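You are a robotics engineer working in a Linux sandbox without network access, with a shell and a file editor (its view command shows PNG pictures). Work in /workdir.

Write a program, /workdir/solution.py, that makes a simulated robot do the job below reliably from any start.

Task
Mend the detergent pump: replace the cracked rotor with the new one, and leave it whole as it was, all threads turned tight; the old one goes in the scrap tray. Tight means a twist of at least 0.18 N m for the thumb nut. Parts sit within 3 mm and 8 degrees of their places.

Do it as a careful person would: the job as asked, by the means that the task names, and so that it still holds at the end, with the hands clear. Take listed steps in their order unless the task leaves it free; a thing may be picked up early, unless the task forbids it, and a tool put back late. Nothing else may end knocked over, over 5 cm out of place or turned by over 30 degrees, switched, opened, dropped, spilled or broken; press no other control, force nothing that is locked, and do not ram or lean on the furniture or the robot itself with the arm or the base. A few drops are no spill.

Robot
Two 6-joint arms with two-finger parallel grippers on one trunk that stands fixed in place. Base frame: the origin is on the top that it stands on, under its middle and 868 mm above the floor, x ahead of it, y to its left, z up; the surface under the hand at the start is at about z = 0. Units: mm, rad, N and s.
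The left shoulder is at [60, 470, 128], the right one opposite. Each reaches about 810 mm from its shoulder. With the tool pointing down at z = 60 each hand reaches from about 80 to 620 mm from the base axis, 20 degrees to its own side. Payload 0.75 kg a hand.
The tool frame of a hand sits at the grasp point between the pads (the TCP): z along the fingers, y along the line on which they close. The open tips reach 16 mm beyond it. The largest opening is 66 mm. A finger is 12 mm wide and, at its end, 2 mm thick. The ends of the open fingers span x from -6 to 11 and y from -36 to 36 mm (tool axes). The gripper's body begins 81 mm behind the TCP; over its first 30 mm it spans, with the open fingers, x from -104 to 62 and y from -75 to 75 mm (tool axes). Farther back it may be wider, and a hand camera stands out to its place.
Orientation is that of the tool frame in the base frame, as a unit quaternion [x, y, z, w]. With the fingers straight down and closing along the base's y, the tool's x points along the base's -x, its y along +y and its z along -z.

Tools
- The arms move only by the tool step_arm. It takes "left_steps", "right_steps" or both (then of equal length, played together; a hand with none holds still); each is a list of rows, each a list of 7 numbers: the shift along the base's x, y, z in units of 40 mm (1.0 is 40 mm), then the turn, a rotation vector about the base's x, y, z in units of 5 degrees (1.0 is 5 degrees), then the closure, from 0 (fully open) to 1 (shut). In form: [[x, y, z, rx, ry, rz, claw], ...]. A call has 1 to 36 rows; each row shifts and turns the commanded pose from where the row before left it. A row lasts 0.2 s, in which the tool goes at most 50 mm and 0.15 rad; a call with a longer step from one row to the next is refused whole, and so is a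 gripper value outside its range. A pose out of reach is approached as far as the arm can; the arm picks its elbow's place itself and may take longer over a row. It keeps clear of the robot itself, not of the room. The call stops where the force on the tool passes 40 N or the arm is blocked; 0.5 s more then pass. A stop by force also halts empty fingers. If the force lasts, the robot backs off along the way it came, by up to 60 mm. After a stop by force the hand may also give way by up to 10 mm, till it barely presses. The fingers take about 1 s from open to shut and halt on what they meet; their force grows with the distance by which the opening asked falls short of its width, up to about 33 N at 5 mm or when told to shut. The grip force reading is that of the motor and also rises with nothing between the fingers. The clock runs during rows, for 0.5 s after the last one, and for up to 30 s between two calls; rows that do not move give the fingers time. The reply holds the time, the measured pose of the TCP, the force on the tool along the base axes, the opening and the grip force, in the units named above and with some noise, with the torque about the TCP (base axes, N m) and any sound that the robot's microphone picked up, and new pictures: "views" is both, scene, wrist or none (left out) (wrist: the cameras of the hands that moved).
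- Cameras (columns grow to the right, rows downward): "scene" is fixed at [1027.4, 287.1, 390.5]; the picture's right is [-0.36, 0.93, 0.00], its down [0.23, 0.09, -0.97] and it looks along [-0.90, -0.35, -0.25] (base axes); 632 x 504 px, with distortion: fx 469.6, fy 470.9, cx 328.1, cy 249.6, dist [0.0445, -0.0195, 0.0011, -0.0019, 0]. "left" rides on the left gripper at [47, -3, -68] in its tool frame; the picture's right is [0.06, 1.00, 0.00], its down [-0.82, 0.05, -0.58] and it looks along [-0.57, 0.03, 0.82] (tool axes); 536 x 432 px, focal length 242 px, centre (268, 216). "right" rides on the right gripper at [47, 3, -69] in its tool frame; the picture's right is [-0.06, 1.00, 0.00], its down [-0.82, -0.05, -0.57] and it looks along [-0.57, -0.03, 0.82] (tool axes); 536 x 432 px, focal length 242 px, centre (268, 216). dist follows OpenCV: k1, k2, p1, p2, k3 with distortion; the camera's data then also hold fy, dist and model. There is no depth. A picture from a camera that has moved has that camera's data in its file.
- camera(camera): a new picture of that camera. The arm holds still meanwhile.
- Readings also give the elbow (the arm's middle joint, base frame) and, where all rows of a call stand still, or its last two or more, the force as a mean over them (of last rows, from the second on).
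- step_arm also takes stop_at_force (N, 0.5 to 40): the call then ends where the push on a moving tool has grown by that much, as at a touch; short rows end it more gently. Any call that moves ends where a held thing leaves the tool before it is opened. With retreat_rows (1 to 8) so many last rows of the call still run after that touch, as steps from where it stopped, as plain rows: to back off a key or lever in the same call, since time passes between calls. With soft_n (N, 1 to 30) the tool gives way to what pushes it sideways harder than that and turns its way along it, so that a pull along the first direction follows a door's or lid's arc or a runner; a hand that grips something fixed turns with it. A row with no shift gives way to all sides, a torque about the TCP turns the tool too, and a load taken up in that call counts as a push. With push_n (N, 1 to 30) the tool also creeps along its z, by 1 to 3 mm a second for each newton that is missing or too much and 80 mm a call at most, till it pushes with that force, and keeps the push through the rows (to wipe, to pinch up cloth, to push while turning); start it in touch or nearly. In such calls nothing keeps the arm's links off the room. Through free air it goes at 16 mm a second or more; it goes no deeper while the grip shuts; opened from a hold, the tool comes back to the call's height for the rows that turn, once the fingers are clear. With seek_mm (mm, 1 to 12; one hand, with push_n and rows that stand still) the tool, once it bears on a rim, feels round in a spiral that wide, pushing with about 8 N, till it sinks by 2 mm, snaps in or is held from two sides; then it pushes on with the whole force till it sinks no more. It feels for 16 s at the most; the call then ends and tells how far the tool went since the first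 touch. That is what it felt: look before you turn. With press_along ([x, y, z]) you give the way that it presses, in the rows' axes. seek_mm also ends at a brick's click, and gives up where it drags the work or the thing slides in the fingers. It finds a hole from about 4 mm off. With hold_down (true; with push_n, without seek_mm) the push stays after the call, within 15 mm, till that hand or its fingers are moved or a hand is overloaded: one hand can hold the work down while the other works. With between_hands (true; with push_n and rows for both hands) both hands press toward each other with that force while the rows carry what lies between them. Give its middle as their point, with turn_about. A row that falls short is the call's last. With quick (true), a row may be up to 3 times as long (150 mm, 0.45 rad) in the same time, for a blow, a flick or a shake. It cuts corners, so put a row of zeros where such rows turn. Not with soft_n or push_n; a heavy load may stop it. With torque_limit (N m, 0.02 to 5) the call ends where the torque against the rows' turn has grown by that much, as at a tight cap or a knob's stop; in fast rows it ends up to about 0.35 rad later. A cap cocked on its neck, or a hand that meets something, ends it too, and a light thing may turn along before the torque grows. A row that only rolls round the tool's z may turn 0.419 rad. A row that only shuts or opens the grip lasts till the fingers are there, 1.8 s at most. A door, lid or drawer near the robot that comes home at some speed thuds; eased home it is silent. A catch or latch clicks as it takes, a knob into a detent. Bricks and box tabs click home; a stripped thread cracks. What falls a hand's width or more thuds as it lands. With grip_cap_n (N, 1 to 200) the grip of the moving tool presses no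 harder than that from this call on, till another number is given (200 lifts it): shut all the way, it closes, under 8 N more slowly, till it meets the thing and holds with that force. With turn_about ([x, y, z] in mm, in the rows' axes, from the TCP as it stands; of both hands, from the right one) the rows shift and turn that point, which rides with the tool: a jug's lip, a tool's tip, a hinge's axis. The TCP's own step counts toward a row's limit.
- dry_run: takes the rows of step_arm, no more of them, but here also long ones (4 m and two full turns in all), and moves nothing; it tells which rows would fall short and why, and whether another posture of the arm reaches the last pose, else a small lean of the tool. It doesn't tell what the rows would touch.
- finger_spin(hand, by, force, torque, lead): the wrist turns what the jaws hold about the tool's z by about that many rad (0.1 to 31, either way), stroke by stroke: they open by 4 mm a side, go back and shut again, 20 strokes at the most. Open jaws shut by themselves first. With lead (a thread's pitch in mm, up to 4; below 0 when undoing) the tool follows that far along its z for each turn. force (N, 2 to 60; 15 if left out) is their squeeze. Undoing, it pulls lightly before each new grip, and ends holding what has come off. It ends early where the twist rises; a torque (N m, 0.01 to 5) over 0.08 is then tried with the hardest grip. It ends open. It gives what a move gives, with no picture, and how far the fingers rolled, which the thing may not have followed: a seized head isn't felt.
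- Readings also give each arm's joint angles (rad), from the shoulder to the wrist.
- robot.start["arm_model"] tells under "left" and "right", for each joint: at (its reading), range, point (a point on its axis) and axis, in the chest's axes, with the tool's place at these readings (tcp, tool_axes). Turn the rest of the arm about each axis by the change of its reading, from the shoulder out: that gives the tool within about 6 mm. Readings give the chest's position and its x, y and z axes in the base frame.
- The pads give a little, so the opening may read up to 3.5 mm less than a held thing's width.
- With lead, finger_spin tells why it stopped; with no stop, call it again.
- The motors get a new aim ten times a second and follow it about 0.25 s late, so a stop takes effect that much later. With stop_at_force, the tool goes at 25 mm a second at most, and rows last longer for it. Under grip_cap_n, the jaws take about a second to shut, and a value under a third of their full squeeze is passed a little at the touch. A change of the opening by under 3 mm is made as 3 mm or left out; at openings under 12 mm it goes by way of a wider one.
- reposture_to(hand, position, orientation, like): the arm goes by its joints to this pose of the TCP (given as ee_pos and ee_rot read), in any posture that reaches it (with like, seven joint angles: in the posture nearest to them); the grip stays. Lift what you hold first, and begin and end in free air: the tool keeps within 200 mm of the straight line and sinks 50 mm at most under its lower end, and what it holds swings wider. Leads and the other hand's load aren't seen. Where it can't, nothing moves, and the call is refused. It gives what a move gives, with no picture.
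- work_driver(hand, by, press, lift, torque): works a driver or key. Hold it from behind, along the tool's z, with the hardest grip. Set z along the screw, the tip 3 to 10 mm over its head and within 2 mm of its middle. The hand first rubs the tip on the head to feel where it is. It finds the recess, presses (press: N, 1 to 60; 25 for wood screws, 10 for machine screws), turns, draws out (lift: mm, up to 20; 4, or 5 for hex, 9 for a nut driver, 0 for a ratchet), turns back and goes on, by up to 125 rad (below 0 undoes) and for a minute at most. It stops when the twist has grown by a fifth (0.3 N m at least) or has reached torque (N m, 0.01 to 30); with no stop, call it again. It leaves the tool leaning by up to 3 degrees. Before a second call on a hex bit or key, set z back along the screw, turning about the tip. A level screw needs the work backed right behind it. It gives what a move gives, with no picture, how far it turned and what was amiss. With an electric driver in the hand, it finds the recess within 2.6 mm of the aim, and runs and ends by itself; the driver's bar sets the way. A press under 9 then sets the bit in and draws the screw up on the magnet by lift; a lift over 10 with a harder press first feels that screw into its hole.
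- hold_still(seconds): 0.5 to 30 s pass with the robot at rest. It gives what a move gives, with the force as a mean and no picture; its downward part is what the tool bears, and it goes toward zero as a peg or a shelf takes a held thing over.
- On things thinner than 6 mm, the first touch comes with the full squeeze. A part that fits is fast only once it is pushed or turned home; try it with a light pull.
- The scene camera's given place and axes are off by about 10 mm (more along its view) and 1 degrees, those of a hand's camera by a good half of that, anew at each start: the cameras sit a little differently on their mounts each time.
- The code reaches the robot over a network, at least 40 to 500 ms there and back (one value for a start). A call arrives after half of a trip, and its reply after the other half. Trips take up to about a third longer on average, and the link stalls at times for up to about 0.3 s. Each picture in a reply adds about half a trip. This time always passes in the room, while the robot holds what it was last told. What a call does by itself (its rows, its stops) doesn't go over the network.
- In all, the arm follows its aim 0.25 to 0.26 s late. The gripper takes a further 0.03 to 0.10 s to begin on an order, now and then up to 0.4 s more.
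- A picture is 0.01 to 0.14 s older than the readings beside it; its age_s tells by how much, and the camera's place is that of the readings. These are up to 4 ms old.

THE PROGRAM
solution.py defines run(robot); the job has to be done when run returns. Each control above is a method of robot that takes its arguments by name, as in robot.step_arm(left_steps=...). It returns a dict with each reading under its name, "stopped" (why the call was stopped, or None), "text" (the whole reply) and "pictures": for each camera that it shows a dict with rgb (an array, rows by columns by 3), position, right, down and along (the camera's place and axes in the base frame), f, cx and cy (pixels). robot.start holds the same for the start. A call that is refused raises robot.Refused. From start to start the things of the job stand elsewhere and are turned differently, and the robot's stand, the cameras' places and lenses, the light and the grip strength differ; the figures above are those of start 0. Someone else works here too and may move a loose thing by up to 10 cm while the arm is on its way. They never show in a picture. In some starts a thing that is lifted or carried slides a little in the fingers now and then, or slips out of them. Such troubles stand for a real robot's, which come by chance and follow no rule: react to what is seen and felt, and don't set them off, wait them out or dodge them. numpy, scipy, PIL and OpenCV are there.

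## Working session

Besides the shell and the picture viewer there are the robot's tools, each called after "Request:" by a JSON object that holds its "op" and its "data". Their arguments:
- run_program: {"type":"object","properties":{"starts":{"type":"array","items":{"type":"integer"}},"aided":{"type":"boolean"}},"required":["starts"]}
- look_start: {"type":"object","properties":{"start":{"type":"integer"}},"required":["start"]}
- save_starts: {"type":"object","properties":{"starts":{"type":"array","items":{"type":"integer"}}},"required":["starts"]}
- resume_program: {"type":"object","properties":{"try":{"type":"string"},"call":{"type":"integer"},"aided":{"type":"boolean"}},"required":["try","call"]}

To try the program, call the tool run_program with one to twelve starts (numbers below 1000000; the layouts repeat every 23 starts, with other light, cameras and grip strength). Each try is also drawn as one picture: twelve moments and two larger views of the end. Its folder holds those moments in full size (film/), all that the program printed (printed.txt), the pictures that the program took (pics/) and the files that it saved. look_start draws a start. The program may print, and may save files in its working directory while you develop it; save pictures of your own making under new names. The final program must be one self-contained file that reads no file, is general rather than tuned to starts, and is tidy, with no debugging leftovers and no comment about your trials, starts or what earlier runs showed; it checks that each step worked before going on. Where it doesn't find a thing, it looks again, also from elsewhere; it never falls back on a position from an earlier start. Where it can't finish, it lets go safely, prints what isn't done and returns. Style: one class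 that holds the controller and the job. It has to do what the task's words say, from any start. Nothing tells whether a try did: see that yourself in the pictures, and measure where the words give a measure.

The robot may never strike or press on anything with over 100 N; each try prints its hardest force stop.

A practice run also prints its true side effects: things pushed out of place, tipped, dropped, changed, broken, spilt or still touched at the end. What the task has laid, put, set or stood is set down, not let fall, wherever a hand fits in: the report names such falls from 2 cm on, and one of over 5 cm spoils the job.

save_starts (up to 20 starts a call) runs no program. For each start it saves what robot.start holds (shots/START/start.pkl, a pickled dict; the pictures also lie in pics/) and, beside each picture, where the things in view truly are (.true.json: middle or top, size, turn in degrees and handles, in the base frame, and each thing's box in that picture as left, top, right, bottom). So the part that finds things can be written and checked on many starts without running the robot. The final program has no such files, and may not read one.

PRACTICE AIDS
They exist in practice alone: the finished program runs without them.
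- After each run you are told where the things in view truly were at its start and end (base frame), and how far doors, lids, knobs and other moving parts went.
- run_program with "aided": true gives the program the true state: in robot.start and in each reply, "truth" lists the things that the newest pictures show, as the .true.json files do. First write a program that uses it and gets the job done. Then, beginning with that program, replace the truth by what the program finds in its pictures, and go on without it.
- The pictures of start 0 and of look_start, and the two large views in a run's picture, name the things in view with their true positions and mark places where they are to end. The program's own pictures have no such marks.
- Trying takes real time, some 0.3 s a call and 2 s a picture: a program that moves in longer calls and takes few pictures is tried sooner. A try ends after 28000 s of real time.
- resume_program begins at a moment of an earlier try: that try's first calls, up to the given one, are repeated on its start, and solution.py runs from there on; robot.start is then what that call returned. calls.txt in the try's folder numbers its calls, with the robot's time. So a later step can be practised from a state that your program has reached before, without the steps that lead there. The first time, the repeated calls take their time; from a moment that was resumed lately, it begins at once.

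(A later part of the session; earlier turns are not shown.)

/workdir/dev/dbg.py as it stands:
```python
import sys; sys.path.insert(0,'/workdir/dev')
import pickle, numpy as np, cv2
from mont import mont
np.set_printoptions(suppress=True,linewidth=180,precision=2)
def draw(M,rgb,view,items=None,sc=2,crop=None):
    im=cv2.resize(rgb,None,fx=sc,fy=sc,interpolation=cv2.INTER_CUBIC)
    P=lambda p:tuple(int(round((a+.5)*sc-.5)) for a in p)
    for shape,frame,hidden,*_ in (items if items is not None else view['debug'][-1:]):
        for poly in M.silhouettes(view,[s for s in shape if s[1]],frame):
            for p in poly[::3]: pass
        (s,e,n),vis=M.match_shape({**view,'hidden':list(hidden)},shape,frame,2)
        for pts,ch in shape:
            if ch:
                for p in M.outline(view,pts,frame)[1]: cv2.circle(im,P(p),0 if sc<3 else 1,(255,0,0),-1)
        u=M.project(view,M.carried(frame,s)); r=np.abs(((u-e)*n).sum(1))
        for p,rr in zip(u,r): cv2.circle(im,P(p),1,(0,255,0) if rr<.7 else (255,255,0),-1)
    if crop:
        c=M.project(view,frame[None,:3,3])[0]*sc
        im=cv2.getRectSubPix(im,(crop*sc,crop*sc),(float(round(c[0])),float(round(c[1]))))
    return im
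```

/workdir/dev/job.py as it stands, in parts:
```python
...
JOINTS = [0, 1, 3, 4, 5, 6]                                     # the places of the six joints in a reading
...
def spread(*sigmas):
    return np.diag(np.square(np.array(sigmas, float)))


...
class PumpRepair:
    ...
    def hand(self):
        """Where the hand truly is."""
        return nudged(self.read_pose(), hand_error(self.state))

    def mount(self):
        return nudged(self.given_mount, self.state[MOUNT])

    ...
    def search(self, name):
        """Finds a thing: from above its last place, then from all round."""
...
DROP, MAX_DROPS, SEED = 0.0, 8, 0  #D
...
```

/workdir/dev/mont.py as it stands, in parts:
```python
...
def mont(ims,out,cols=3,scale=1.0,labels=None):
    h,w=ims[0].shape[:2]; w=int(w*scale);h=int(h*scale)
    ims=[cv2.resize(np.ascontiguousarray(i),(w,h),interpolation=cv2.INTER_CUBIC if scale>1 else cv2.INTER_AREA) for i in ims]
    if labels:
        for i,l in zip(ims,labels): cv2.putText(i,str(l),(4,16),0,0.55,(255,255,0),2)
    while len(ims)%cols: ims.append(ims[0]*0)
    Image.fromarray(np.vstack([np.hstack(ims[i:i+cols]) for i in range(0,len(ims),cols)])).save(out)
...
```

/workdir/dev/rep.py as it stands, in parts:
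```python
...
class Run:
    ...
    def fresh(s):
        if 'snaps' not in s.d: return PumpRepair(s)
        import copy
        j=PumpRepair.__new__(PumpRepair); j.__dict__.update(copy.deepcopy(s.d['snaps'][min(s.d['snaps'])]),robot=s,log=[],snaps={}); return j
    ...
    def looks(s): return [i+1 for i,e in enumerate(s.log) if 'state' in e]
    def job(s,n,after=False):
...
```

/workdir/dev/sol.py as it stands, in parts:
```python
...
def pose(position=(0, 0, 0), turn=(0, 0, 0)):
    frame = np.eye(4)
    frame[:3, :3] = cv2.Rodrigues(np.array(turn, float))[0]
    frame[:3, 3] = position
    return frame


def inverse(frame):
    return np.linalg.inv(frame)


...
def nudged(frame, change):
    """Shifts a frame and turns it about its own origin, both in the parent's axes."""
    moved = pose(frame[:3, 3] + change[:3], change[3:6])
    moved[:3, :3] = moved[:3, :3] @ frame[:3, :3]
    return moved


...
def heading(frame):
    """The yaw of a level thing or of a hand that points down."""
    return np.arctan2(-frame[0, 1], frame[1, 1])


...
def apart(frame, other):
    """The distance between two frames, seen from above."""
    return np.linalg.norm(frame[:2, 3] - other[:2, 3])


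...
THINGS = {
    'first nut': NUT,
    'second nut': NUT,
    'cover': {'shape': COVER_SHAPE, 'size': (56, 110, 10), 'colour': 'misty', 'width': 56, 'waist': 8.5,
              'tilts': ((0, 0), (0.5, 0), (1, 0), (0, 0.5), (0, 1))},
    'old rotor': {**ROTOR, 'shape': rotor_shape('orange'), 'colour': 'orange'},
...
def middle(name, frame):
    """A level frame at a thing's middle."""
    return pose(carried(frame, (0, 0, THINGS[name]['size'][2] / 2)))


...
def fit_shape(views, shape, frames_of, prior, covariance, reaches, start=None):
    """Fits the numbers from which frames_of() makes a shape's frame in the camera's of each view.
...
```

```bash
cd /workdir; cat > dev/ev.sh <<'E'
#!/bin/bash
# ev.sh RUN [from] [to] : events
awk -v a=${2:-0} -v b=${3:-99999} '$1>=a && $1<=b' /workdir/runs/$1/notes.txt | grep -E "${4:-DROP|FAILED|found (first|second|cover|old|new)|regrasp|drag}" | sed -E 's/ +/ /g; s/the arm was stopped: stopped in row [0-9]+ \(left hand\): //; s/; the commanded pose.*//; s/^ ?([0-9]+) [0-9.]+/\1/; s/(\.[0-9])[0-9]/\1/g' | cut -c1-${W:-170}
E
chmod +x dev/ev.sh; for s in 14 15 18 20 21 22; do echo "== $s"; dev/ev.sh 017_start$s 35 | grep -v "dropped$"; done
```

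```text
== 14
109 DROP first nut [103.8 -0.5 56.4 -0.0 -0.0 89.7]
122 found first nut [358.2 225.3 13.2] tilt 89.7 yaw -33.3 rel [97.2 1.8 13.1] [([270.0, 262.0, 82.0], -90.0, 0), ([360.0, 225.0, 13.0], 63.0, 90)]
144 DROP first nut [ 74.9 -24.6 129.0 12.0 18.0 -31.7]
156 found first nut [360.7 225.2 12.6] tilt 87.1 yaw 159.5 rel [99.6 1.6 12.2] [([270.0, 262.0, 82.0], -90.0, 0), ([362.0, 224.0, 13.0], 64.0, 90)]
178 DROP first nut [ 85.7 -72.6 52.3 0.2 0.0 -179.1]
191 found first nut [357.4 177.2 8.4] tilt 177.5 yaw -137.4 rel [ 90.1 -42.6 16.4] [([270.0, 262.0, 82.0], -90.0, 0), ([359.0, 176.0, 8.0], 54.0, 180)]
239 found first nut [376.9 245.9 13.3] tilt 89.5 yaw 111.6 rel [110.8 18.9 13.3] [([270.0, 262.0, 82.0], -90.0, 0), ([379.0, 246.0, 13.0], -161.0, 90)]
311 DROP second nut [ 90.4 -62.2 122.1 -0.0 0.0 118.2 ]
324 found second nut [328.4 191.1 9.4] tilt 0. yaw 72.7 rel [ 61.0 -29.4 1.4] [([332.0, 190.0, 8.0], 36.0, 0), ([379.0, 246.0, 13.0], -161.0, 90)]
370 DROP old rotor [ 3.0 0.2 104.8 0.1 0.1 -0.0]
383 found old rotor [254.6 222.1 65.3] tilt 55.8 yaw 179.1 rel [-1.7 -0.0 57.5] [([257.0, 220.0, 65.0], -90.0, 56)]
409 regrasp old rotor [ 0.8 -0. -0.5] [-14.9 0.0 22.6]
431 found old rotor [353.7 314.3 14. ] tilt 0. yaw -90.9 rel [83.5 94.3 0. ] [([354.0, 315.0, 14.0], 0.0, 0)]
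467 FAILED fit_rotor the new rotor has been moved
478 found new rotor [189.6 97.7 14. ] tilt 0. yaw -123.0 rel [ -75.5 -125.8 0. ] [([194.0, 93.0, 14.0], -32.0, 0)]
571 regrasp first nut [ 0.8 0. -0.5] [-5.9 -0.0 15.1]
593 found first nut [356.1 308.3 11.3] tilt 36.6 yaw -55.3 rel [86. 93.2 4.9] [([332.0, 190.0, 8.0], 36.0, 0), ([357.0, 309.0, 11.0], 22.0, 40)]
615 regrasp first nut [ 0.2 0. -0.9] [ 0.1 0.2 19.4]
637 found first nut [388.4 232.3 8.6] tilt 0. yaw 76.0 rel [120.2 13.1 0.6] [([332.0, 190.0, 8.0], 36.0, 0), ([390.0, 232.0, 8.0], -77.0, 0)]
== 15
106 DROP first nut [-106.9 1.6 56.0 0.1 0.1 89.8]
119 found first nut [162.7 220.6 8.3] tilt 0. yaw 66.8 rel [-106.1 0.2 0.3] [([270.0, 262.0, 82.0], -90.0, 0), ([164.0, 220.0, 8.0], 16.0, 0)]
221 DROP cover [-42.6 -49.1 124.5 0.1 -0.2 -99.9]
232 found cover [268.6 219.6 69.3] tilt 0. yaw -0.0 rel [-0.1 -0.0 64.3] [([270.0, 220.0, 69.0], -90.0, 0)]
246 DROP cover [ 1.9 3.3 125.6 0.1 -0.5 90.4 ]
257 found cover [268.6 219.5 69.2] tilt 0. yaw -0.2 rel [-0.2 -0.0 64.2] [([270.0, 220.0, 69.0], -90.0, 0)]
273 DROP cover [ 0.0 3.1 122.0 0.4 0.4 90.5]
284 found cover [268.5 219.7 68.8] tilt 0. yaw -0.1 rel [-0.2 0.1 63.8] [([270.0, 220.0, 69.0], -90.0, 0)]
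300 DROP cover [ -43.2 -46.7 126.5 -0.4 -0.5 -100.1]
311 found cover [269.1 219.1 69.1] tilt 0. yaw -0.4 rel [ 0.3 -0.4 64.1] [([270.0, 220.0, 69.0], -90.0, 0)]
== 18
105 DROP first nut [-105.8 0.2 56.4 -0.1 -0.2 90.0]
118 found first nut [163.9 221.3 8. ] tilt 0. yaw 22.5 rel [-104.6 2.1 0. ] [([270.0, 262.0, 82.0], -90.0, 0), ([165.0, 222.0, 8.0], 17.0, 0)]
225 DROP cover [ 60.4 -2.2 123.7 -0.0 -0.0 -90.1]
236 found cover [268.6 218.7 69.2] tilt 0. yaw 179.4 rel [ 0.1 0.1 64.2] [([270.0, 220.0, 69.0], -90.0, 0)]
315 DROP new rotor [ 0.8 0.8 120.8 0.1 -0.0 0.6]
328 found new rotor [381.8 43.9 8.6] tilt 89.0 yaw 88.8 rel [ 114.2 -187.9 8.4] [([383.0, 45.0, 9.0], 179.0, 90)]
347 regrasp new rotor [-0.9 -0.0 -0.3] [24.5 0.1 16.0]
349 DROP new rotor [ 47.4 -84.9 142.3 -4.1 -10.2 60.7]
361 found new rotor [319. -39.6 8.5] tilt 90.2 yaw 108.1 rel [ 56.4 -271.1 8.5] [([321.0, -39.0, 9.0], -161.0, 90)]
380 regrasp new rotor [-0.7 -0.0 -0.6] [20.1 0.3 22.9]
382 DROP new rotor [ 43.3 -228.7 140.2 -29.8 -12.7 82.1]
394 found new rotor [211.5 -15.7 14. ] tilt 0. yaw -127.5 rel [ -55.5 -234.6 0. ] [([213.0, -14.0, 14.0], -37.0, 0)]
== 20
114 DROP first nut [-103.6 -0.9 57.6 -0.4 -0.2 90.0]
127 found first nut [169.3 219.7 8. ] tilt 0. yaw 31.3 rel [-103.5 0.8 0. ] [([270.0, 262.0, 82.0], -90.0, 0), ([166.0, 221.0, 8.0], 13.0, 0)]
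224 DROP cover [ 0.9 -3.2 104.6 0.0 -0.1 -89.9]
235 found cover [272.6 221.2 69.3] tilt 0. yaw 1.6 rel [-0.2 0.2 64.3] [([270.0, 220.0, 69.0], -89.0, 0)]
251 DROP cover [ 0.3 1.8 124.4 0.3 0.0 90.0]
262 found cover [272.6 220.5 69.4 ] tilt 8.4 yaw 0.3 rel [ 0.4 -0.5 64.4] [([270.0, 220.0, 69.0], -90.0, 0)]
284 DROP cover [-105.5 -106.1 124.1 0.3 0.1 66.5]
295 found cover [190.1 133.3 6.5 ] tilt 0. yaw 12.6 rel [-84.6 -85.8 1.5 ] [([186.0, 134.0, 5.0], -78.0, 0)]
312 DROP old rotor [ 3.5 0.4 105.3 0.1 0.1 0.0]
325 found old rotor [272.8 220.6 64.3] tilt 0. yaw 3.0 rel [-0.0 -0.3 50.3] [([270.0, 220.0, 64.0], -88.0, 0)]
== 21
235 DROP old rotor [ 3.6 -0.6 137.2 0.2 0.1 -0.2]
247 found old rotor [265.0 215.2 64.6] tilt 0. yaw -2.5 rel [ 0.4 -0.0 50.6] [([270.0, 220.0, 64.0], -90.0, 0)]
== 22
107 DROP first nut [104.4 -1.4 74.4 -0.4 -0.2 89.7]
120 found first nut [398.1 164.3 9.5 ] tilt 0. yaw -88.1 rel [176.9 -58.7 1.5 ] [([220.0, 262.0, 82.0], -90.0, 0), ([397.0, 161.0, 8.0], 2.0, 0)]
190 DROP second nut [106.2 -0.0 123.0 0.4 -0.1 117.5]
203 found second nut [288.8 237.0 9.0] tilt 0. yaw 71.6 rel [66.9 13.0 1.0] [([288.0, 233.0, 8.0], 46.0, 0), ([397.0, 161.0, 8.0], 2.0, 0)]
220 DROP cover [ 34.1 150.8 126.7 -0.0 -0.2 -59.6]
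231 found cover [234.6 349.5 6.3] tilt 0. yaw 66.2 rel [ 11.9 125.1 1.3] [([232.0, 345.0, 5.0], -23.0, 0)]
284 DROP new rotor [ 2.0 -2.6 116.5 0.0 -0.0 -58.8 ]
297 found new rotor [222.0 224.8 64.6] tilt 0. yaw -1.3 rel [ 0.3 0.3 50.6] [([220.0, 220.0, 64.0], 89.0, 0)]
317 DROP new rotor [ -5.7 0.4 95.6 0.0 -0.7 179.2]
330 found new rotor [221.8 224.4 64.6] tilt 0. yaw 2.7 rel [ 0.1 -0.0 50.6] [([220.0, 220.0, 64.0], 93.0, 0)]
507 regrasp second nut [-0.2 -0. -0.9] [ 7.0 0.0 19.6]
533 found second nut [327.5 223.3 9.1] tilt 0. yaw -144.2 rel [105.8 -0.2 1.1] [([326.0, 220.0, 8.0], 126.0, 0), ([220.0, 178.0, 82.0], -87.0, 0)]
549 FAILED fit_nut the held thing left the tool
562 found second nut [334.2 224.9 8.5] tilt 0. yaw 47.8 rel [112.5 1.3 0.5] [([333.0, 221.0, 8.0], 140.0, 0), ([220.0, 178.0, 82.0], -87.0, 0)]
```

```bash
cd /workdir; echo == 16; dev/ev.sh 017_start16 35 290 "DROP|FAILED|found|regrasp|drag|pick|spot for|set down"; dev/ev.sh 017_start16 270 284 "move|!!"; echo == 17; dev/ev.sh 017_start17 35 999 "DROP|FAILED|found|regrasp|drag|pick" | grep -v "dropped$"
```

```text
== 16
39 spot for first nut [-105. 0. 0. -0. 0. -0.]
109 set down first nut [-104.9 0. 0.0 0. -0.1 90. ] tilt 0.1 hand lean 0.
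111 DROP first nut [-104.5 -0.7 129.6 -0.7 -0.1 90.1]
111 FAILED remove_nut dropped
123 found first nut [181.8 211.4 8. ] tilt 0. yaw -142.8 rel [-89.2 -8.5 0. ] [([270.0, 262.0, 82.0], -90.0, 0), ([180.0, 212.0, 8.0], 27.0, 0)]
129 spot for second nut [-90. -75. 0. -0. 0. -0.]
197 set down second nut [-89.9 -75.0 0.0 -0.0 -0.1 60. ] tilt 0.1 hand lean -0.
201 DROP second nut [-90.1 -73.9 70.8 0.0 0.0 60.1]
201 FAILED remove_nut dropped
247 found second nut [-20.6 298.2 10.9] tilt 37.9 yaw 175.0 rel [-287.9 76.0 4.6 ] [([-24.0, 301.0, 11.0], -19.0, 39), ([180.0, 212.0, 8.0], 27.0, 0)]
253 spot for second nut [-90. 60. 0. -0. 0. -0.]
255 pick second nut [-288.0 76.0 4.5 -26.0 -24.2 -5.1] merit 24.9 room 24.0 hold up [ 0. 0. -1.] hand lean -0.6
278 FAILED remove_nut the hand did not get to its place
284 FAILED remove_nut the hand did not get to its place
270 move [-304.8 90.4 36.2 -24.8 -24.7 -45.4] miss [-4.1 1.0 7.0] [ 0.9 1.3 -2.4] lag [ 25.8 95.9 29.0 -95.5 -119.7 118.7] F [-0.2, -2.8, 1.4]
271 move [-304.8 90.4 36.2 -24.8 -24.7 -45.4] miss [-4.2 0.5 6.3] [ 0.7 1.1 -2.5] lag [ 25.9 104.9 29.0 -104.5 -120.1 127.7] F [-4.9, -5.1, 3.5]
273 move [-297.8 83.6 21.7 -25.9 -23.1 -48.3] miss [-13.2 6.2 19.8] [0.3 1.0 0.3 ] lag [ 25.9 113.9 29.5 -112.6 -120.1 136.7] F [-2.0, -2.2, 2.1]
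274 move [-297.8 83.6 21.7 -25.9 -23.1 -48.3] miss [-13.3 6.2 19.7] [0.3 1.0 0.3 ] lag [ 16.9 122.9 38.5 -121.6 -129.1 145.7] F [-5.1, -2.1, 3.9]
275 move [-297.8 83.6 21.7 -25.9 -23.1 -48.3] miss [-13.4 6.1 19.7] [0.3 1.0 0.3 ] lag [ 7.9 131.9 47.5 -130.6 -138.1 154.7] F [-2.8, -2.5, 1.6]
276 move [-297.8 83.6 21.7 -25.9 -23.1 -48.3] miss [-13.4 6.1 19.7] [0.3 1.0 0.1] lag [ -1.0 140.9 56.5 -139.6 -147.1 163.7] F [-2.2, -2.3, 1.2]
277 move [-297.8 83.6 21.7 -25.9 -23.1 -48.3] miss [-13.3 6.1 19.7] [0.3 1.0 0.1] lag [ -10.0 149.9 65.5 -148.6 -156.1 172.7] F [-1.4, -1.6, 1.7]
278 move [-297.8 83.6 21.7 -25.9 -23.1 -48.3] miss [-13.3 6.1 19.6] [0.3 1.0 0.1] lag [ -19.0 158.9 74.5 -157.6 -165.1 181.7] F [-0.8, -1.1, 1.8]
278 FAILED remove_nut the hand did not get to its place
279 move [-311.1 89.9 133.2 -25.6 -22.3 -48.2] miss [-30.1 -23.9 15.5] [-6.1 -1.3 1.3] lag [ -28.0 167.9 83.5 -166.6 -174.1 190.7] F [-0.6, -0.1, -1.5]
280 move [-311.1 89.9 133.2 -25.6 -22.3 -48.2] miss [-28.7 -22. 15.2] [-6.1 -0.5 1.1] lag [ -28.0 158.9 92.5 -157.6 -183.1 181.7] F [-0.8, -0.6, 0.7]
281 move [-311.1 89.9 133.2 -25.6 -22.3 -48.2] miss [-26.8 -20.1 13.8] [-5.5 -0.3 1.0] lag [ -37.0 149.9 101.5 -148.6 -190.4 172.7] F [-1.4, -0.6, 1.2]
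282 move [-311.1 89.9 133.2 -25.6 -22.3 -48.2] miss [-24.4 -18.1 11.9] [-5.0 -0.2 1.5] lag [ -46.0 140.9 110.5 -139.6 -196.3 163.7] F [-3.1, -0.7, 0.7]
283 move [-311.1 89.9 133.2 -25.6 -22.3 -48.2] miss [-20.5 -16.9 10.0] [-4.3 0.0 1.7] lag [ -55.0 131.9 119.5 -130.6 -202.0 154.7] F [-1.6, -0.4, -0.8]
284 move [-311.1 89.9 133.2 -25.6 -22.3 -48.2] miss [-17.8 -14.5 8.8] [-3.7 0.0 1.6] lag [ -59.5 122.9 128.5 -121.6 -203.9 145.7] F [-2.1, -0.2, -0.5]
284 FAILED remove_nut the hand did not get to its place
284 STEP remove_nut second nut
== 17
189 DROP second nut [ 63.3 50.1 126.7 -1.1 -0.4 123.2]
214 found second nut [464.8 201.7 8.0] tilt 179.5 yaw -117.0 rel [242.4 -21.1 16.0] [([464.0, 203.0, 8.0], 44.0, 180), ([118.0, 174.0, 8.0], -36.0, 0)]
218 pick second nut [241.7 -21.0 16.1 -0.2 0.4 62.3 ] merit -9.3 room 18.1 hold up [0.7 0. 0.7] hand lean -0.7
228 FAILED remove_nut the hand met something
243 found second nut [480.0 203.2 8.1] tilt 179.0 yaw -103.8 rel [257.7 -19.9 16.1] [([480.0, 204.0, 8.0], 44.0, 180), ([118.0, 174.0, 8.0], -36.0, 0)]
243 pick second nut [257.7 -19.9 16.1 -0.4 0.8 74.6] merit -9.7 room 17.7 hold up [0.7 0. 0.7 ] hand lean -0.7
248 FAILED remove_nut the second nut has been moved
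259 found second nut [479.6 202.7 8.1] tilt 179.4 yaw -27.8 rel [257.1 -20.5 16.1] [([480.0, 204.0, 8.0], 44.0, 180), ([118.0, 174.0, 8.0], -36.0, 0)]
263 pick second nut [257.8 -20.2 16.1 0.4 -0.4 153.2] merit -10.1 room 17.7 hold up [0.7 0. 0.7] hand lean -0.7
305 found second nut [330.4 219.3 12.4] tilt 91.5 yaw -96.8 rel [108.3 8.0 12.6] [([330.0, 221.0, 13.0], 1.0, 90), ([118.0, 174.0, 8.0], -36.0, 0)]
325 FAILED remove_cover the held thing left the tool
336 found cover [311.1 325.1 6.5 ] tilt 0. yaw 0.8 rel [ 92.0 106.3 1.5 ] [([311.0, 325.0, 5.0], -90.0, 0)]
371 pick new rotor [ 116.3 -118.6 -0.2 -0. -0. 77.0] merit 24.7 room 50.3 hold up [ 0. 0. -1.] hand lean 0.
403 FAILED fit_rotor the new rotor does not go home
420 pick new rotor [ -56.2 -118.9 -0.0 -0.0 -0. -89.3] merit 23.1 room 32.1 hold up [ 0. 0. -1.] hand lean -0.
450 pick cover [ 92.3 107.9 1.6 0.0 -0. -0.1] merit 24.7 room 21.9 hold up [ 0. 0. -1.] hand lean 0.
466 DROP cover [ 83.7 83.6 127.9 -0.4 -0.7 -65.3]
477 found cover [310.5 321.3 6.5 ] tilt 0. yaw 3.3 rel [ 91.3 102.5 1.5 ] [([311.0, 321.0, 5.0], -88.0, 0)]
479 pick cover [ 90.8 102.6 1.8 0.0 -0. 2.0] merit 24.7 room 19.7 hold up [ 0. 0. -1.] hand lean 0.
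492 FAILED fit_cover the held thing left the tool
503 found cover [309.9 318.1 6.5 ] tilt 0. yaw 19.8 rel [90.7 99.3 1.5 ] [([310.0, 318.0, 5.0], -71.0, 0)]
505 pick cover [90.1 99.6 1.5 0.0 -0. 18.3] merit 22.4 room 15.8 hold up [ 0. 0. -1.] hand lean 0.
522 DROP cover [ 0.3 8.7 110.1 -0.7 -0.3 -90.1 ]
533 found cover [221.4 217.1 69.8] tilt 0. yaw -178.0 rel [-0.4 0.7 64.8] [([220.0, 220.0, 69.0], -89.0, 0)]
537 pick cover [-0.4 0.0 64.6 0.0 -0.0 0.4] merit 21.0 room 7.6 hold up [ 0. 0. -1.] hand lean -0.
569 pick first nut [-102.2 -46.8 -0.0 0. 0. 32.0] merit 24.8 room 17.9 hold up [ 0. 0. -1.] hand lean 0.
588 DROP first nut [-107.2 -45.9 126.4 0.1 0.1 30.0]
601 found first nut [105.3 198.8 8.1] tilt 179.1 yaw 1.1 rel [-116.9 -14.3 16.1] [([330.0, 221.0, 13.0], 1.0, 90), ([103.0, 206.0, 8.0], 86.0, 180)]
605 pick first nut [-117.0 -14.7 16.1 -0.7 0.7 0.0] merit -14.5 room 5.3 hold up [0.7 0. 0.7 ] hand lean -0.7
611 FAILED fit_nut the first nut has been moved
622 found first nut [105.2 198.3 8.2] tilt 178.6 yaw -1.4 rel [-117.2 -14.8 16.2] [([330.0, 221.0, 13.0], 1.0, 90), ([103.0, 206.0, 8.0], 86.0, 180)]
626 pick first nut [-117.3 -14.7 16.1 -0.6 -0.7 1.3] merit -13.4 room 5.8 hold up [0.7 0. 0.7] hand lean -0.7
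632 FAILED fit_nut the first nut has been moved
643 found first nut [104.9 198.1 8.0] tilt 179.7 yaw -176.0 rel [-117.4 -15.1 16.0] [([330.0, 221.0, 13.0], 1.0, 90), ([103.0, 206.0, 8.0], 86.0, 180)]
647 pick first nut [-116.8 -14.2 16.0 -0.2 -0.2 5.3] merit -14.8 room 7.2 hold up [0.5 0. 0.8] hand lean -0.5
659 regrasp first nut [ 0.5 -0. 0.8] [-2.3 -0.1 6.7]
682 found first nut [317.8 139.2 12.7] tilt 91.2 yaw 50.5 rel [101.7 -79.8 12.9] [([330.0, 221.0, 13.0], 1.0, 90), ([316.0, 142.0, 13.0], 89.0, 90)]
688 pick first nut [100.6 -81.6 12.8 1.0 57.2 54.2] merit 0.5 room 19.7 hold up [-1. 0. 0.0] hand lean -0.
701 regrasp first nut [-1. -0.0 0.0] [12.4 0.1 8.1]
702 FAILED fit_nut the held thing left the tool
715 found first nut [327.0 90.3 12.5 ] tilt 92.0 yaw -161.1 rel [ 94.3 -125.5 12.7] [([330.0, 221.0, 13.0], 1.0, 90), ([326.0, 94.0, 13.0], 65.0, 90)]
721 pick first nut [ 93.0 -126.4 12.7 -24.0 -51.9 -164.8] merit 7.2 room 39.5 hold up [ 0.8 0. -0.5 ] hand lean -0.5
727 FAILED fit_nut the first nut has been moved
738 found first nut [314.8 30.8 12.2] tilt 89.8 yaw -154.9 rel [ 80.6 -191.3 12.2] [([330.0, 221.0, 13.0], 1.0, 90), ([314.0, 37.0, 13.0], -64.0, 90)]
742 pick first nut [ 80.0 -190.8 12.1 -25.1 51.4 -158.0] merit 9.3 room 20.0 hold up [ 0.7 0. -0.7 ] hand lean -0.7
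749 FAILED fit_nut the first nut has been moved
760 found first nut [315.2 32.0 12.4] tilt 91.1 yaw -0.6 rel [ 81.2 -190.3 12.5] [([330.0, 221.0, 13.0], 1.0, 90), ([314.0, 37.0, 13.0], -64.0, 90)]
766 pick first nut [ 79.1 -191.1 12.4 24.6 -51.7 20.7 ] merit 9.3 room 19.6 hold up [ 0.7 0. -0.7 ] hand lean -0.7
773 FAILED fit_nut the first nut has been moved
```

```bash
cd /workdir; for r in "218 228" "243 248" "605 611" "721 727" "742 749"; do W=150 dev/ev.sh 017_start17 $r "remeasure|move|!!|fingers" | sed -E 's/lag \[[^]]*\]//' | tail -5; echo; done; cd dev; cat > v12.py <<'E'
from rep import *
import sys
R=Run(sys.argv[1]); ims=[]
for a in sys.argv[2:]:
    n,name=a.split(':'); n=int(n); name={'1':'first nut','2':'second nut','c':'cover','o':'old rotor','n':'new rotor'}[name]
    n=max(k for k in R.looks() if k<=n)
    j,v=R.job(n,True); f=inverse(j.mount())@j.hold if j.held==name else inverse(v['camera'])@j.loose[name]
    ims.append(draw(M,j.reading['pictures']['left']['rgb'],v,[(THINGS[name]['shape'],f,v['hidden'][:4])],sc=1))
mont(ims,'/workdir/dev/m.png',3)
E
python3 v12.py 017_start17 228:2 248:2 611:1 727:1 749:1 773:1
```

```text
225 move [229.6 -33.7 35.3 40.1 0.0 90.0] miss [-2.1 1.5 0.9 ] [ 0.3 0.0 -0.2]  F [-3.7, 2.7, 4.6]
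226 move [229.6 -33.7 35.3 40.1 0.0 90.0] miss [-1.0 1.2 0.7 ] [0.1 0.2 0.1]  F [-4.6, 3.2, 6.2]
227 remeasure second nut [245.0 -23.6 17.5 -0.7 0.2 61.2] 47 0.7
228 move [245.1 -27.8 20.4 39.8 1.0 91.2] miss [-2.3 -8.3 15.1] [-0.1 -1.6 -0.7]  F [-8.4, 2.7, 19.4]
228 FAILED remove_nut the hand met something

245 fingers 42 -> 41.5 0.1
246 move [248.5 -54.7 122.7 38.9 -10.2 74.6] miss [ 2.4 -0.7 -1.7] [-0.3 -0.2 -1.0]  F [-4.0, 3.5, -1.3]
247 move [248.5 -54.7 50.8 38.9 -10.2 74.6] miss [ 0.9 1.0 -1.4] [-0.2 0.1 -1.1]  F [0.9, -0.8, 0.3]
248 remeasure second nut [258.4 -20.1 16.8 -1.3 -0.4 72.5] 28 0.5
248 FAILED remove_nut the second nut has been moved

608 move [-134.9 -46.2 122.6 35.1 -20.0 60.0] miss [-0.5 0.3 -3.3] [-0.6 -0.3 -0.3]  F [0.7, 3.4, -0.8]
609 move [-134.9 -46.2 50.7 35.1 -20.0 60.0] miss [-0.7 3.4 -0.8] [-0.2 0.5 -0.7]  F [0.1, -0.9, 0.5]
610 move [-134.9 -46.2 50.7 35.1 -20.0 60.0] miss [ 0.8 2.1 -0.8] [ 0.4 -0.0 -0.0]  F [0.6, 2.2, 0.4]
611 remeasure first nut [-122.5 -16.4 15.8 -0.1 1.2 -0.7] 28 0.5
611 FAILED fit_nut the first nut has been moved

724 move [ 100.4 -105.1 123.3 12.6 27.2 155.1] miss [ 1.2 1.3 -2.8] [ 0.1 -1.0 -0.2]  F [-2.5, 2.8, -1.6]
725 move [ 117.7 -129.6 59.9 12.6 27.2 155.1] miss [ 0.9 1.8 -4.2] [ 0.3 -0.4 0.3]  F [-2.0, 3.1, -0.8]
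726 move [ 117.7 -129.6 59.9 12.6 27.2 155.1] miss [-0.4 0.1 -3.0] [0.2 0.0 0.1]  F [-3.1, 4.4, -0.3]
727 remeasure first nut [ 93.0 -126.4 12.7 -24.0 -51.9 -164.8] 0 0.
727 FAILED fit_nut the first nut has been moved

746 move [ 121.9 -170.3 52.8 -17.6 36.0 -153.9] miss [-2.8 1.0 -1.6 ] [ 0.6 -0.2 0.1]  F [0.4, 0.0, 0.7]
747 move [ 121.9 -170.3 52.8 -17.6 36.0 -153.9] miss [-1.7 1.6 -3.1 ] [ 0.6 0.0 -0. ]  F [-3.2, 2.5, 0.0]
748 move [ 121.9 -170.3 52.8 -17.6 36.0 -153.9] miss [-0.4 0.3 -0.8 ] [ 0.0 0.2 -0.1]  F [-3.6, 3.4, 0.2]
749 remeasure first nut [ 83.7 -188.8 9.9 28.7 -49.4 -110.6] 29 0.5
749 FAILED fit_nut the first nut has been moved
```

View /workdir/dev/m.png

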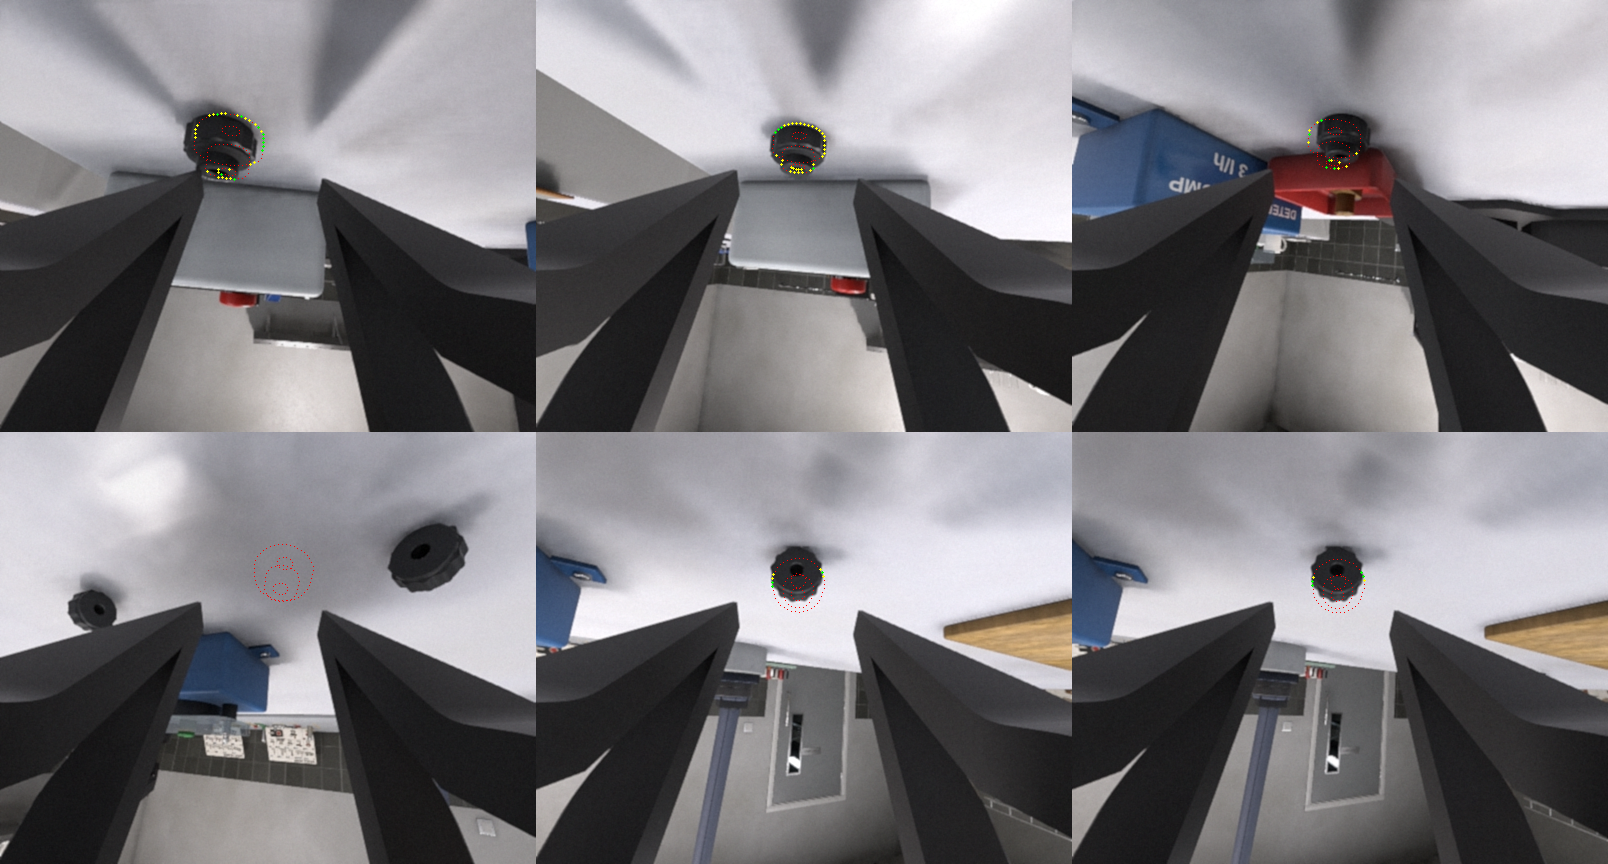

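```bash
cd /workdir/dev; cat > v13.py <<'E'
from rep import *
R=Run('017_start16'); j=R.fresh(); print(j.ranges.T)
for n in (254,256,257,258,259,260,262,264,266,270,273,278,284):
    e=R.log[n-1]; print(n,np.array(e['left_joint angles'])[JOINTS],e['left_ee_pos'],e['extra'])
E
python3 v13.py; cd ..; W=190 dev/ev.sh 017_start16 255 262 "move" ; W=200 dev/ev.sh 017_start17 380 403 "hold|lined|touch|wiggle|pump|!!"
```

```text
[[-3.05 -1.82  0.03 -3.05 -1.83 -3.05]
 [ 3.05  1.22  3.11  3.05  2.2   3.05]]
254 [ 1.98 -0.51  2.31 -0.    1.34 -0.07] [-19.1, 288.3, 151.1] []
256 [ 1.98 -0.49  2.31 -0.01  1.34 -0.07] [-18.2, 288.1, 147.1] []
257 [ 1.98 -0.49  2.31 -0.01  1.34 -0.07] [-18.2, 288.0, 147.3] []
258 [ 2.86 -0.45  2.52 -0.59  1.41  2.16] [-41.4, 326.8, 121.9] []
259 [ 2.87 -0.31  2.63 -0.63  1.2   2.32] [-41.1, 327.8, 67.8] []
260 [ 2.87 -0.31  2.63 -0.63  1.2   2.32] [-41.2, 327.7, 67.4] []
262 [ 2.87 -0.3   2.63 -0.63  1.2   2.32] [-40.8, 327.7, 67.1] []
264 [ 2.87 -0.3   2.63 -0.63  1.2   2.32] [-40.6, 327.7, 67.0] []
266 [ 2.75 -0.26  2.67 -0.67  1.08  2.31] [-29.4, 314.2, 47.6] []
270 [ 2.76 -0.22  2.66 -0.71  1.03  2.33] [-38.5, 310.0, 42.0] []
273 [ 2.77 -0.21  2.66 -0.72  1.03  2.35] [-40.5, 308.5, 40.3] []
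278 [ 2.77 -0.2   2.66 -0.72  1.02  2.35] [-40.6, 308.4, 40.1] []
284 [ 2.77 -0.4   2.43 -0.67  1.38  2.12] [-58.4, 293.9, 140.7] []
258 move [-315.5 105.6 123.1 -26.0 -24.2 -47.1] miss [3.5 2.6 0.1] [1.1 0.8 0.1 ] lag [ 0.7 -3.0 22.6 3.4 -37.9 19.7] F [-0.4, -0.5, 0.6]
259 move [-315.5 105.6 55.4 -26.0 -24.2 -47.1] miss [ 3.8 3.6 13.6] [ 1.1 0.6 -0.5] lag [ 8.0 5.9 18.4 -5.5 -37.2 28.7] F [0.0, -0.6, 0.5]
260 move [-315.5 105.6 55.4 -26.0 -24.2 -47.1] miss [ 3.7 3.5 13.2] [ 1.1 0.6 -0.5] lag [ 10. 14.9 21.6 -14.5 -46.2 37.7] F [-0.5, -0.9, 1.3]
261 move [-315.5 105.6 55.4 -26.0 -24.2 -47.1] miss [ 3.9 3.5 13.1] [ 1.0 0.6 -0.5] lag [ 12.1 23.9 24.7 -23.5 -55.2 46.7] F [-0.4, -0.3, 0.9]
262 move [-315.5 105.6 55.4 -26.0 -24.2 -47.1] miss [ 4.1 3.5 12.9] [ 1.1 0.5 -0.5] lag [ 13.6 32.9 26.7 -32.5 -64.2 55.7] F [0.6, -0.1, 1.4]
381 hold new rotor [ 3.6 0. 31.7] [(64, 0.9, [0.7, -0.0, -0.1], [-0.0, -0.4, -0.0]), (67, 1.0, [0.8, -0.0, -0.5], [-0.0, -1.4, 0.0])]
381 pump 20 0.2 err [0.2 0.6 3.3] [-0.6 2.7 5.1] hand [ 116.4 -114.4 49.1 0.5 0.3 76.7]
385 hold new rotor [ 4.2 -0.0 31.6] [(26, 0.3, [-0.2, 0.2, 0.0], [0.0, -0.1, 2.5]), (58, 0.8, [0.2, 0.0, -0.4], [-0.0, -0.2, 10.0])]
385 pump 223 0.9 err [ 0.5 -0.3 2.6] [-0.7 2.7 5.6] hand [ 3.1 0.2 120.9 0.0 0.5 0.9]
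389 hold new rotor [ 4.4 -0.0 31.3] [(42, 0.5, [0.9, -0.1, 0.9], [-0.0, -0.3, 0.7]), (46, 0.6, [0.2, 0.1, 3.1], [-0.0, 0.7, 0.7])]
389 pump 236 0.9 err [ 0.5 -0.2 2.5] [-0.6 2.7 5.7] hand [ 3.6 -0.1 98.3 0.0 0.7 10.1]
389 lined up [-2.0 -1.2 0.1] [-0.1 -0.1 -0.8]
392 hold new rotor [ 5.3 -0.0 32.2 ] [(39, 0.5, [-0.2, -0.1, 0.7], [-0.0, -0.4, 0.3]), (46, 0.6, [-0.5, 0.0, 1.6], [0.0, -0.3, 0.3])]
392 pump 223 0.9 err [ 0.7 -0.5 2.6] [-0.6 2.7 5.7] hand [ 6.7 -0.6 99.0 0. 0.6 10.8]
392 lined up [ 1.1 -1.6 0.8] [-0.1 -0.2 -0.1 ]
394 hold new rotor [ 5.3 -0.0 32.2 ] [(36, 0.5, [-0.2, 0.0, 0.5], [-0.0, -0.2, 0.0]), (43, 0.6, [-0.7, 0.1, 2.0], [0.0, 0.8, -0.1])]
394 pump 229 0.9 err [ 0.4 -0.2 2.6] [-0.6 2.7 5.7] hand [ 5.7 1.8 97.9 -0.1 1.0 11.1]
394 lined up [-0.1 0.6 -0.1] [-0.2 0.1 0.1]
395 touch [ 5.7 1.0 93.1 0.1 0.8 10.9] 1 miss [ 0.4 -0.0 3.3] [-0.1 -0.3 0.0] F [-0.5, 1.2, 13.7]
396 wiggle 5 1.5 miss [-1.2 0.1 -3.3 ] [0.4 0.2 0.0] F [0.9, -2.2, -0.1]
397 touch [ 5.7 1.0 88.1 0.1 0.8 10.9] 1 miss [-0.7 -0.3 -0.6 ] [ 0.2 0.2 -0.0] F [-0.3, -0.6, 0.8]
398 touch [ 5.7 1.0 82.5 0.1 0.8 10.9] 1 miss [-0.6 -0.3 2.7 ] [ 0.0 0.2 -0.0] F [-3.6, 2.3, 13.6]
399 wiggle 5 1.5 miss [-0.7 -0.5 0. ] [-0. 0.1 -0.0] F [-2.5, 0.5, 6.9]
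400 wiggle 7 3 miss [-0.8 0.0 -0.1 ] [-0. 0.1 -0.0] F [0.3, 0.9, 9.5]
401 touch [ 5.7 1.0 81.6 0.1 0.8 10.9] 1 miss [-0.7 -0.0 3.5] [-0.1 -0.0 0.0] F [-4.0, 2.7, 15.1]
402 wiggle 5 1.5 miss [-0.9 -0.3 0.1 ] [ 0.0 -0.2 0.0] F [-0.2, 0.1, 5.9]
403 wiggle 7 3 miss [-0.9 -0.3 -0.1 ] [-0.1 0.0 0.0] F [0.4, 0.3, 10.9]
```

```bash
cd /workdir/dev; cat > v14.py <<'E'
from rep import *
R=Run('017_start17'); ims=[]
for n in (381,385,389,394):
    e=R.log[n-1]; j,v=R.job(n,True); j.hold=e['hold_after']
    print(n,[(t['centre'],t['yaw'],t['tilt']) for t in e['truth'] if t['name']=='new rotor' and 'centre' in t],np.degrees(heading(j.hand())),np.degrees(heading(j.hand()@j.hold)),e['left_width'])
    ims.append(draw(M,j.reading['pictures']['left']['rgb'],v,[(THINGS['new rotor']['shape'],inverse(j.mount())@j.hold,v['hidden'][:4])],sc=2,crop=200))
mont(ims,'/workdir/dev/m.png',4)
E
python3 v14.py
```

```text
381 [([340.0, 104.0, 31.0], 167.0, 0)] 78.35050088778766 78.08362550080447 13.4
385 [([218.0, 220.0, 103.0], 80.0, 1)] 2.4587866884068545 -7.838563066457153 13.4
389 [([219.0, 219.0, 77.0], 89.0, 1)] 11.680869970109221 0.71587543464163 13.4
394 [([221.0, 221.0, 77.0], 90.0, 1)] 12.66106535830229 1.6978560390691524 13.4
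```

View /workdir/dev/m.png

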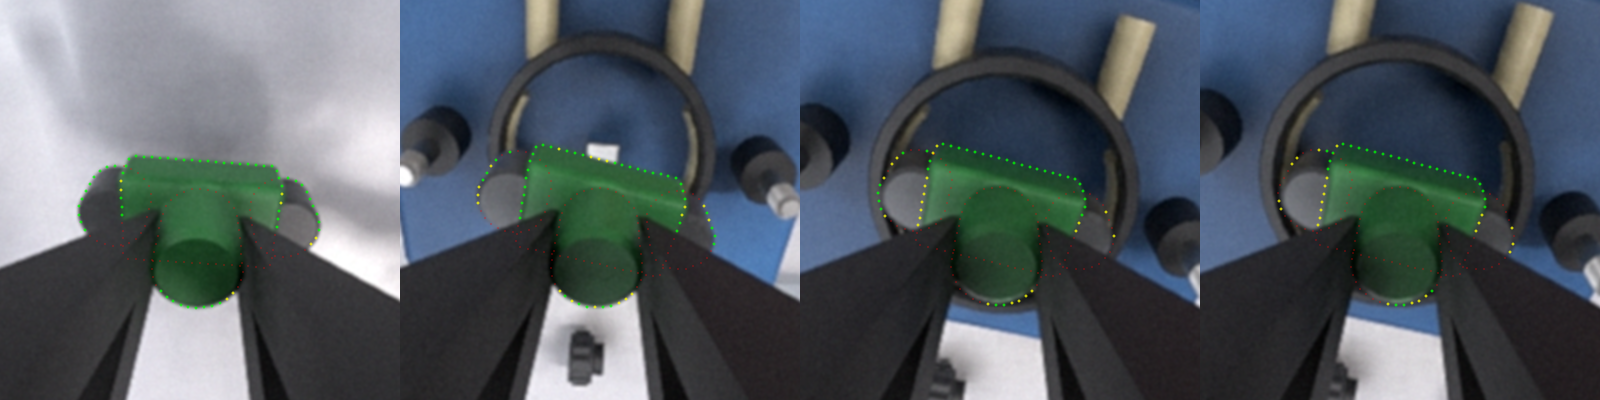

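```bash
cd /workdir/dev; cat > v15.py <<'E'
from rep import *
import glob,collections
res=collections.defaultdict(list)
key={'cover':'pump cover','old rotor':'cracked rotor','new rotor':'new rotor'}
for path in sorted(glob.glob('/workdir/runs/015_*')+glob.glob('/workdir/runs/017_*')):
    R=Run(path); T={t['name']:t for t in R.log[-1]['truth'] or []} if R.log[-1].get('truth') else {}
    pump=[t['centre'] for t in R.d['start']['truth'] if t['name']=='pump cover' and 'centre' in t][0]
    for n in R.looks():
        e=R.log[n-1]
        if not e['held'] or e['held'] in e['flags'][2]: continue
        j,v=R.job(n,True); name=j.held
        if apart(j.hand(),j.pump())>55 or j.hold[2,2]>-.9: continue
        v['hidden']=v['hidden'][:4]; shape=THINGS[name]['shape']; tc=inverse(j.mount()); fy=0.05 if 'rotor' in name else 0.005
        tr=[np.array(t['centre'])-(*pump[:2],0) for t in e['truth'] if t['name']==key.get(name,'thumb nut') and 'centre' in t]
        row=[]
        for shift,lean,reaches in ((0.6, 0.01, (4, 3, 2)),(1.5,.03,(8,5,3,2)), (4, 0.12, (20, 12, 7, 4, 3, 2))):
            ch,_,good,share=fit_shape([v],shape,lambda c:[tc@nudged(j.hold,c)],np.zeros(6),spread(shift,.3,shift,.006,lean,fy),reaches)
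            p=middle(name,inverse(j.pump())@j.hand()@nudged(j.hold,ch))[:3,3]
            if not tr: continue
            d=min((p-t for t in tr),key=np.linalg.norm); d=(inverse(j.pump())@j.hand())[:3,:3].T@d
            row+=[d[0],d[2],np.degrees(ch[4]),good]
        if row: res['nut' if 'nut' in name else name].append(row)
for k,r in res.items():
    r=np.array(r); print(k,len(r)); print(' mean',r.mean(0)); print(' std ',r.std(0)); print(' max ',np.abs(r).max(0))
E
python3 v15.py
```

```text
new rotor 43
 mean [ 0.14 -0.39 -0.03 43.86  0.27 -0.61 -0.25 45.16  0.38 -0.79 -0.5  45.35]
 std  [0.43 0.72 0.21 6.18 0.39 0.52 0.5  5.94 0.38 0.46 0.7  5.77]
 max  [ 1.16  3.17  0.47 56.    1.    2.49  1.39 59.    1.17  2.15  1.8  58.  ]
cover 40
 mean [ -0.05   0.05   0.01 104.8   -0.06  -0.01   0.07 104.38   0.04  -0.49   0.51  96.2 ]
 std  [ 0.5   0.46  0.2  18.31  0.51  0.53  0.33 17.8   0.75  0.99  0.92 17.83]
 max  [  1.26   1.07   0.57 133.     1.23   1.29   1.01 133.     3.31   2.94   3.16 131.  ]
nut 67
 mean [ 0.4  -0.27 -0.09 45.46  0.41 -0.26 -0.41 45.6   0.25 -0.08 -1.13 45.31]
 std  [0.8  0.74 0.05 3.97 0.65 0.67 0.22 4.26 0.55 0.56 1.02 3.52]
 max  [ 2.88  3.15  0.21 51.    1.6   2.31  0.97 51.    1.19  1.23  6.47 52.  ]
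old rotor 2
 mean [-0.15  0.18 -0.23 39.5  -0.01 -0.02 -0.66 39.5   0.12 -0.27 -1.01 40.  ]
 std  [0.4  0.03 0.03 3.5  0.35 0.13 0.15 3.5  0.3  0.21 0.26 3.  ]
 max  [ 0.55  0.22  0.26 43.    0.37  0.14  0.81 43.    0.43  0.48  1.27 43.  ]
```

```bash
cd /workdir/dev; cat > v16.py <<'E'
import re,glob,numpy as np
np.set_printoptions(suppress=True,precision=1,linewidth=170)
out=[];lags=[]
for path in sorted(glob.glob('/workdir/runs/015_*')+glob.glob('/workdir/runs/017_*')):
    if path.endswith('017_start16'): continue
    prev=None;grp=[]
    for l in list(open(path+'/notes.txt'))+['0 0 end']:
        m=re.search(r'move (\[.*?\]) miss \[(.*?)\] \[(.*?)\] lag \[(.*?)\]',l)
        if grp and (not m or m.group(1)!=prev):
            out.append((len(grp),grp[-1],path[-11:],l.split()[0],np.array(grp))); grp=[]
        if m: prev=m.group(1); grp.append(np.linalg.norm(np.array(m.group(2).split(),float))); lags.append(np.array(m.group(4).split(),float))
print(len(out),np.bincount([o[0] for o in out])); lags=np.array(lags); print(lags.min(0),lags.max(0))
for o in sorted([o for o in out if o[0]>=4],key=lambda o:-o[1])[:6]: print(o[2:],)
E
python3 v16.py
```

```text
2590 [   0 2358  135   54   35    3    5]
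[-25.6 -36.3 -57.1 -13.3 -63.1 -54.6] [34.2 29.  38.  43.   6.2 27.2]
('017_start14', '217', array([19.2, 15.9, 11.5,  7. ]))
('017_start14', '212', array([5.5, 5.2, 5. , 4.9, 5. , 4.9]))
('017_start17', '280', array([2.8, 2.9, 2.7, 2.7, 2.8, 2.8]))
('017_start18', '373', array([7.5, 4.7, 2.8, 2.2]))
('/015_start1', '463', array([1.5, 2.5, 1.4, 1.7]))
('017_start18', '490', array([1.4, 1.3, 1.1, 1.7]))
```

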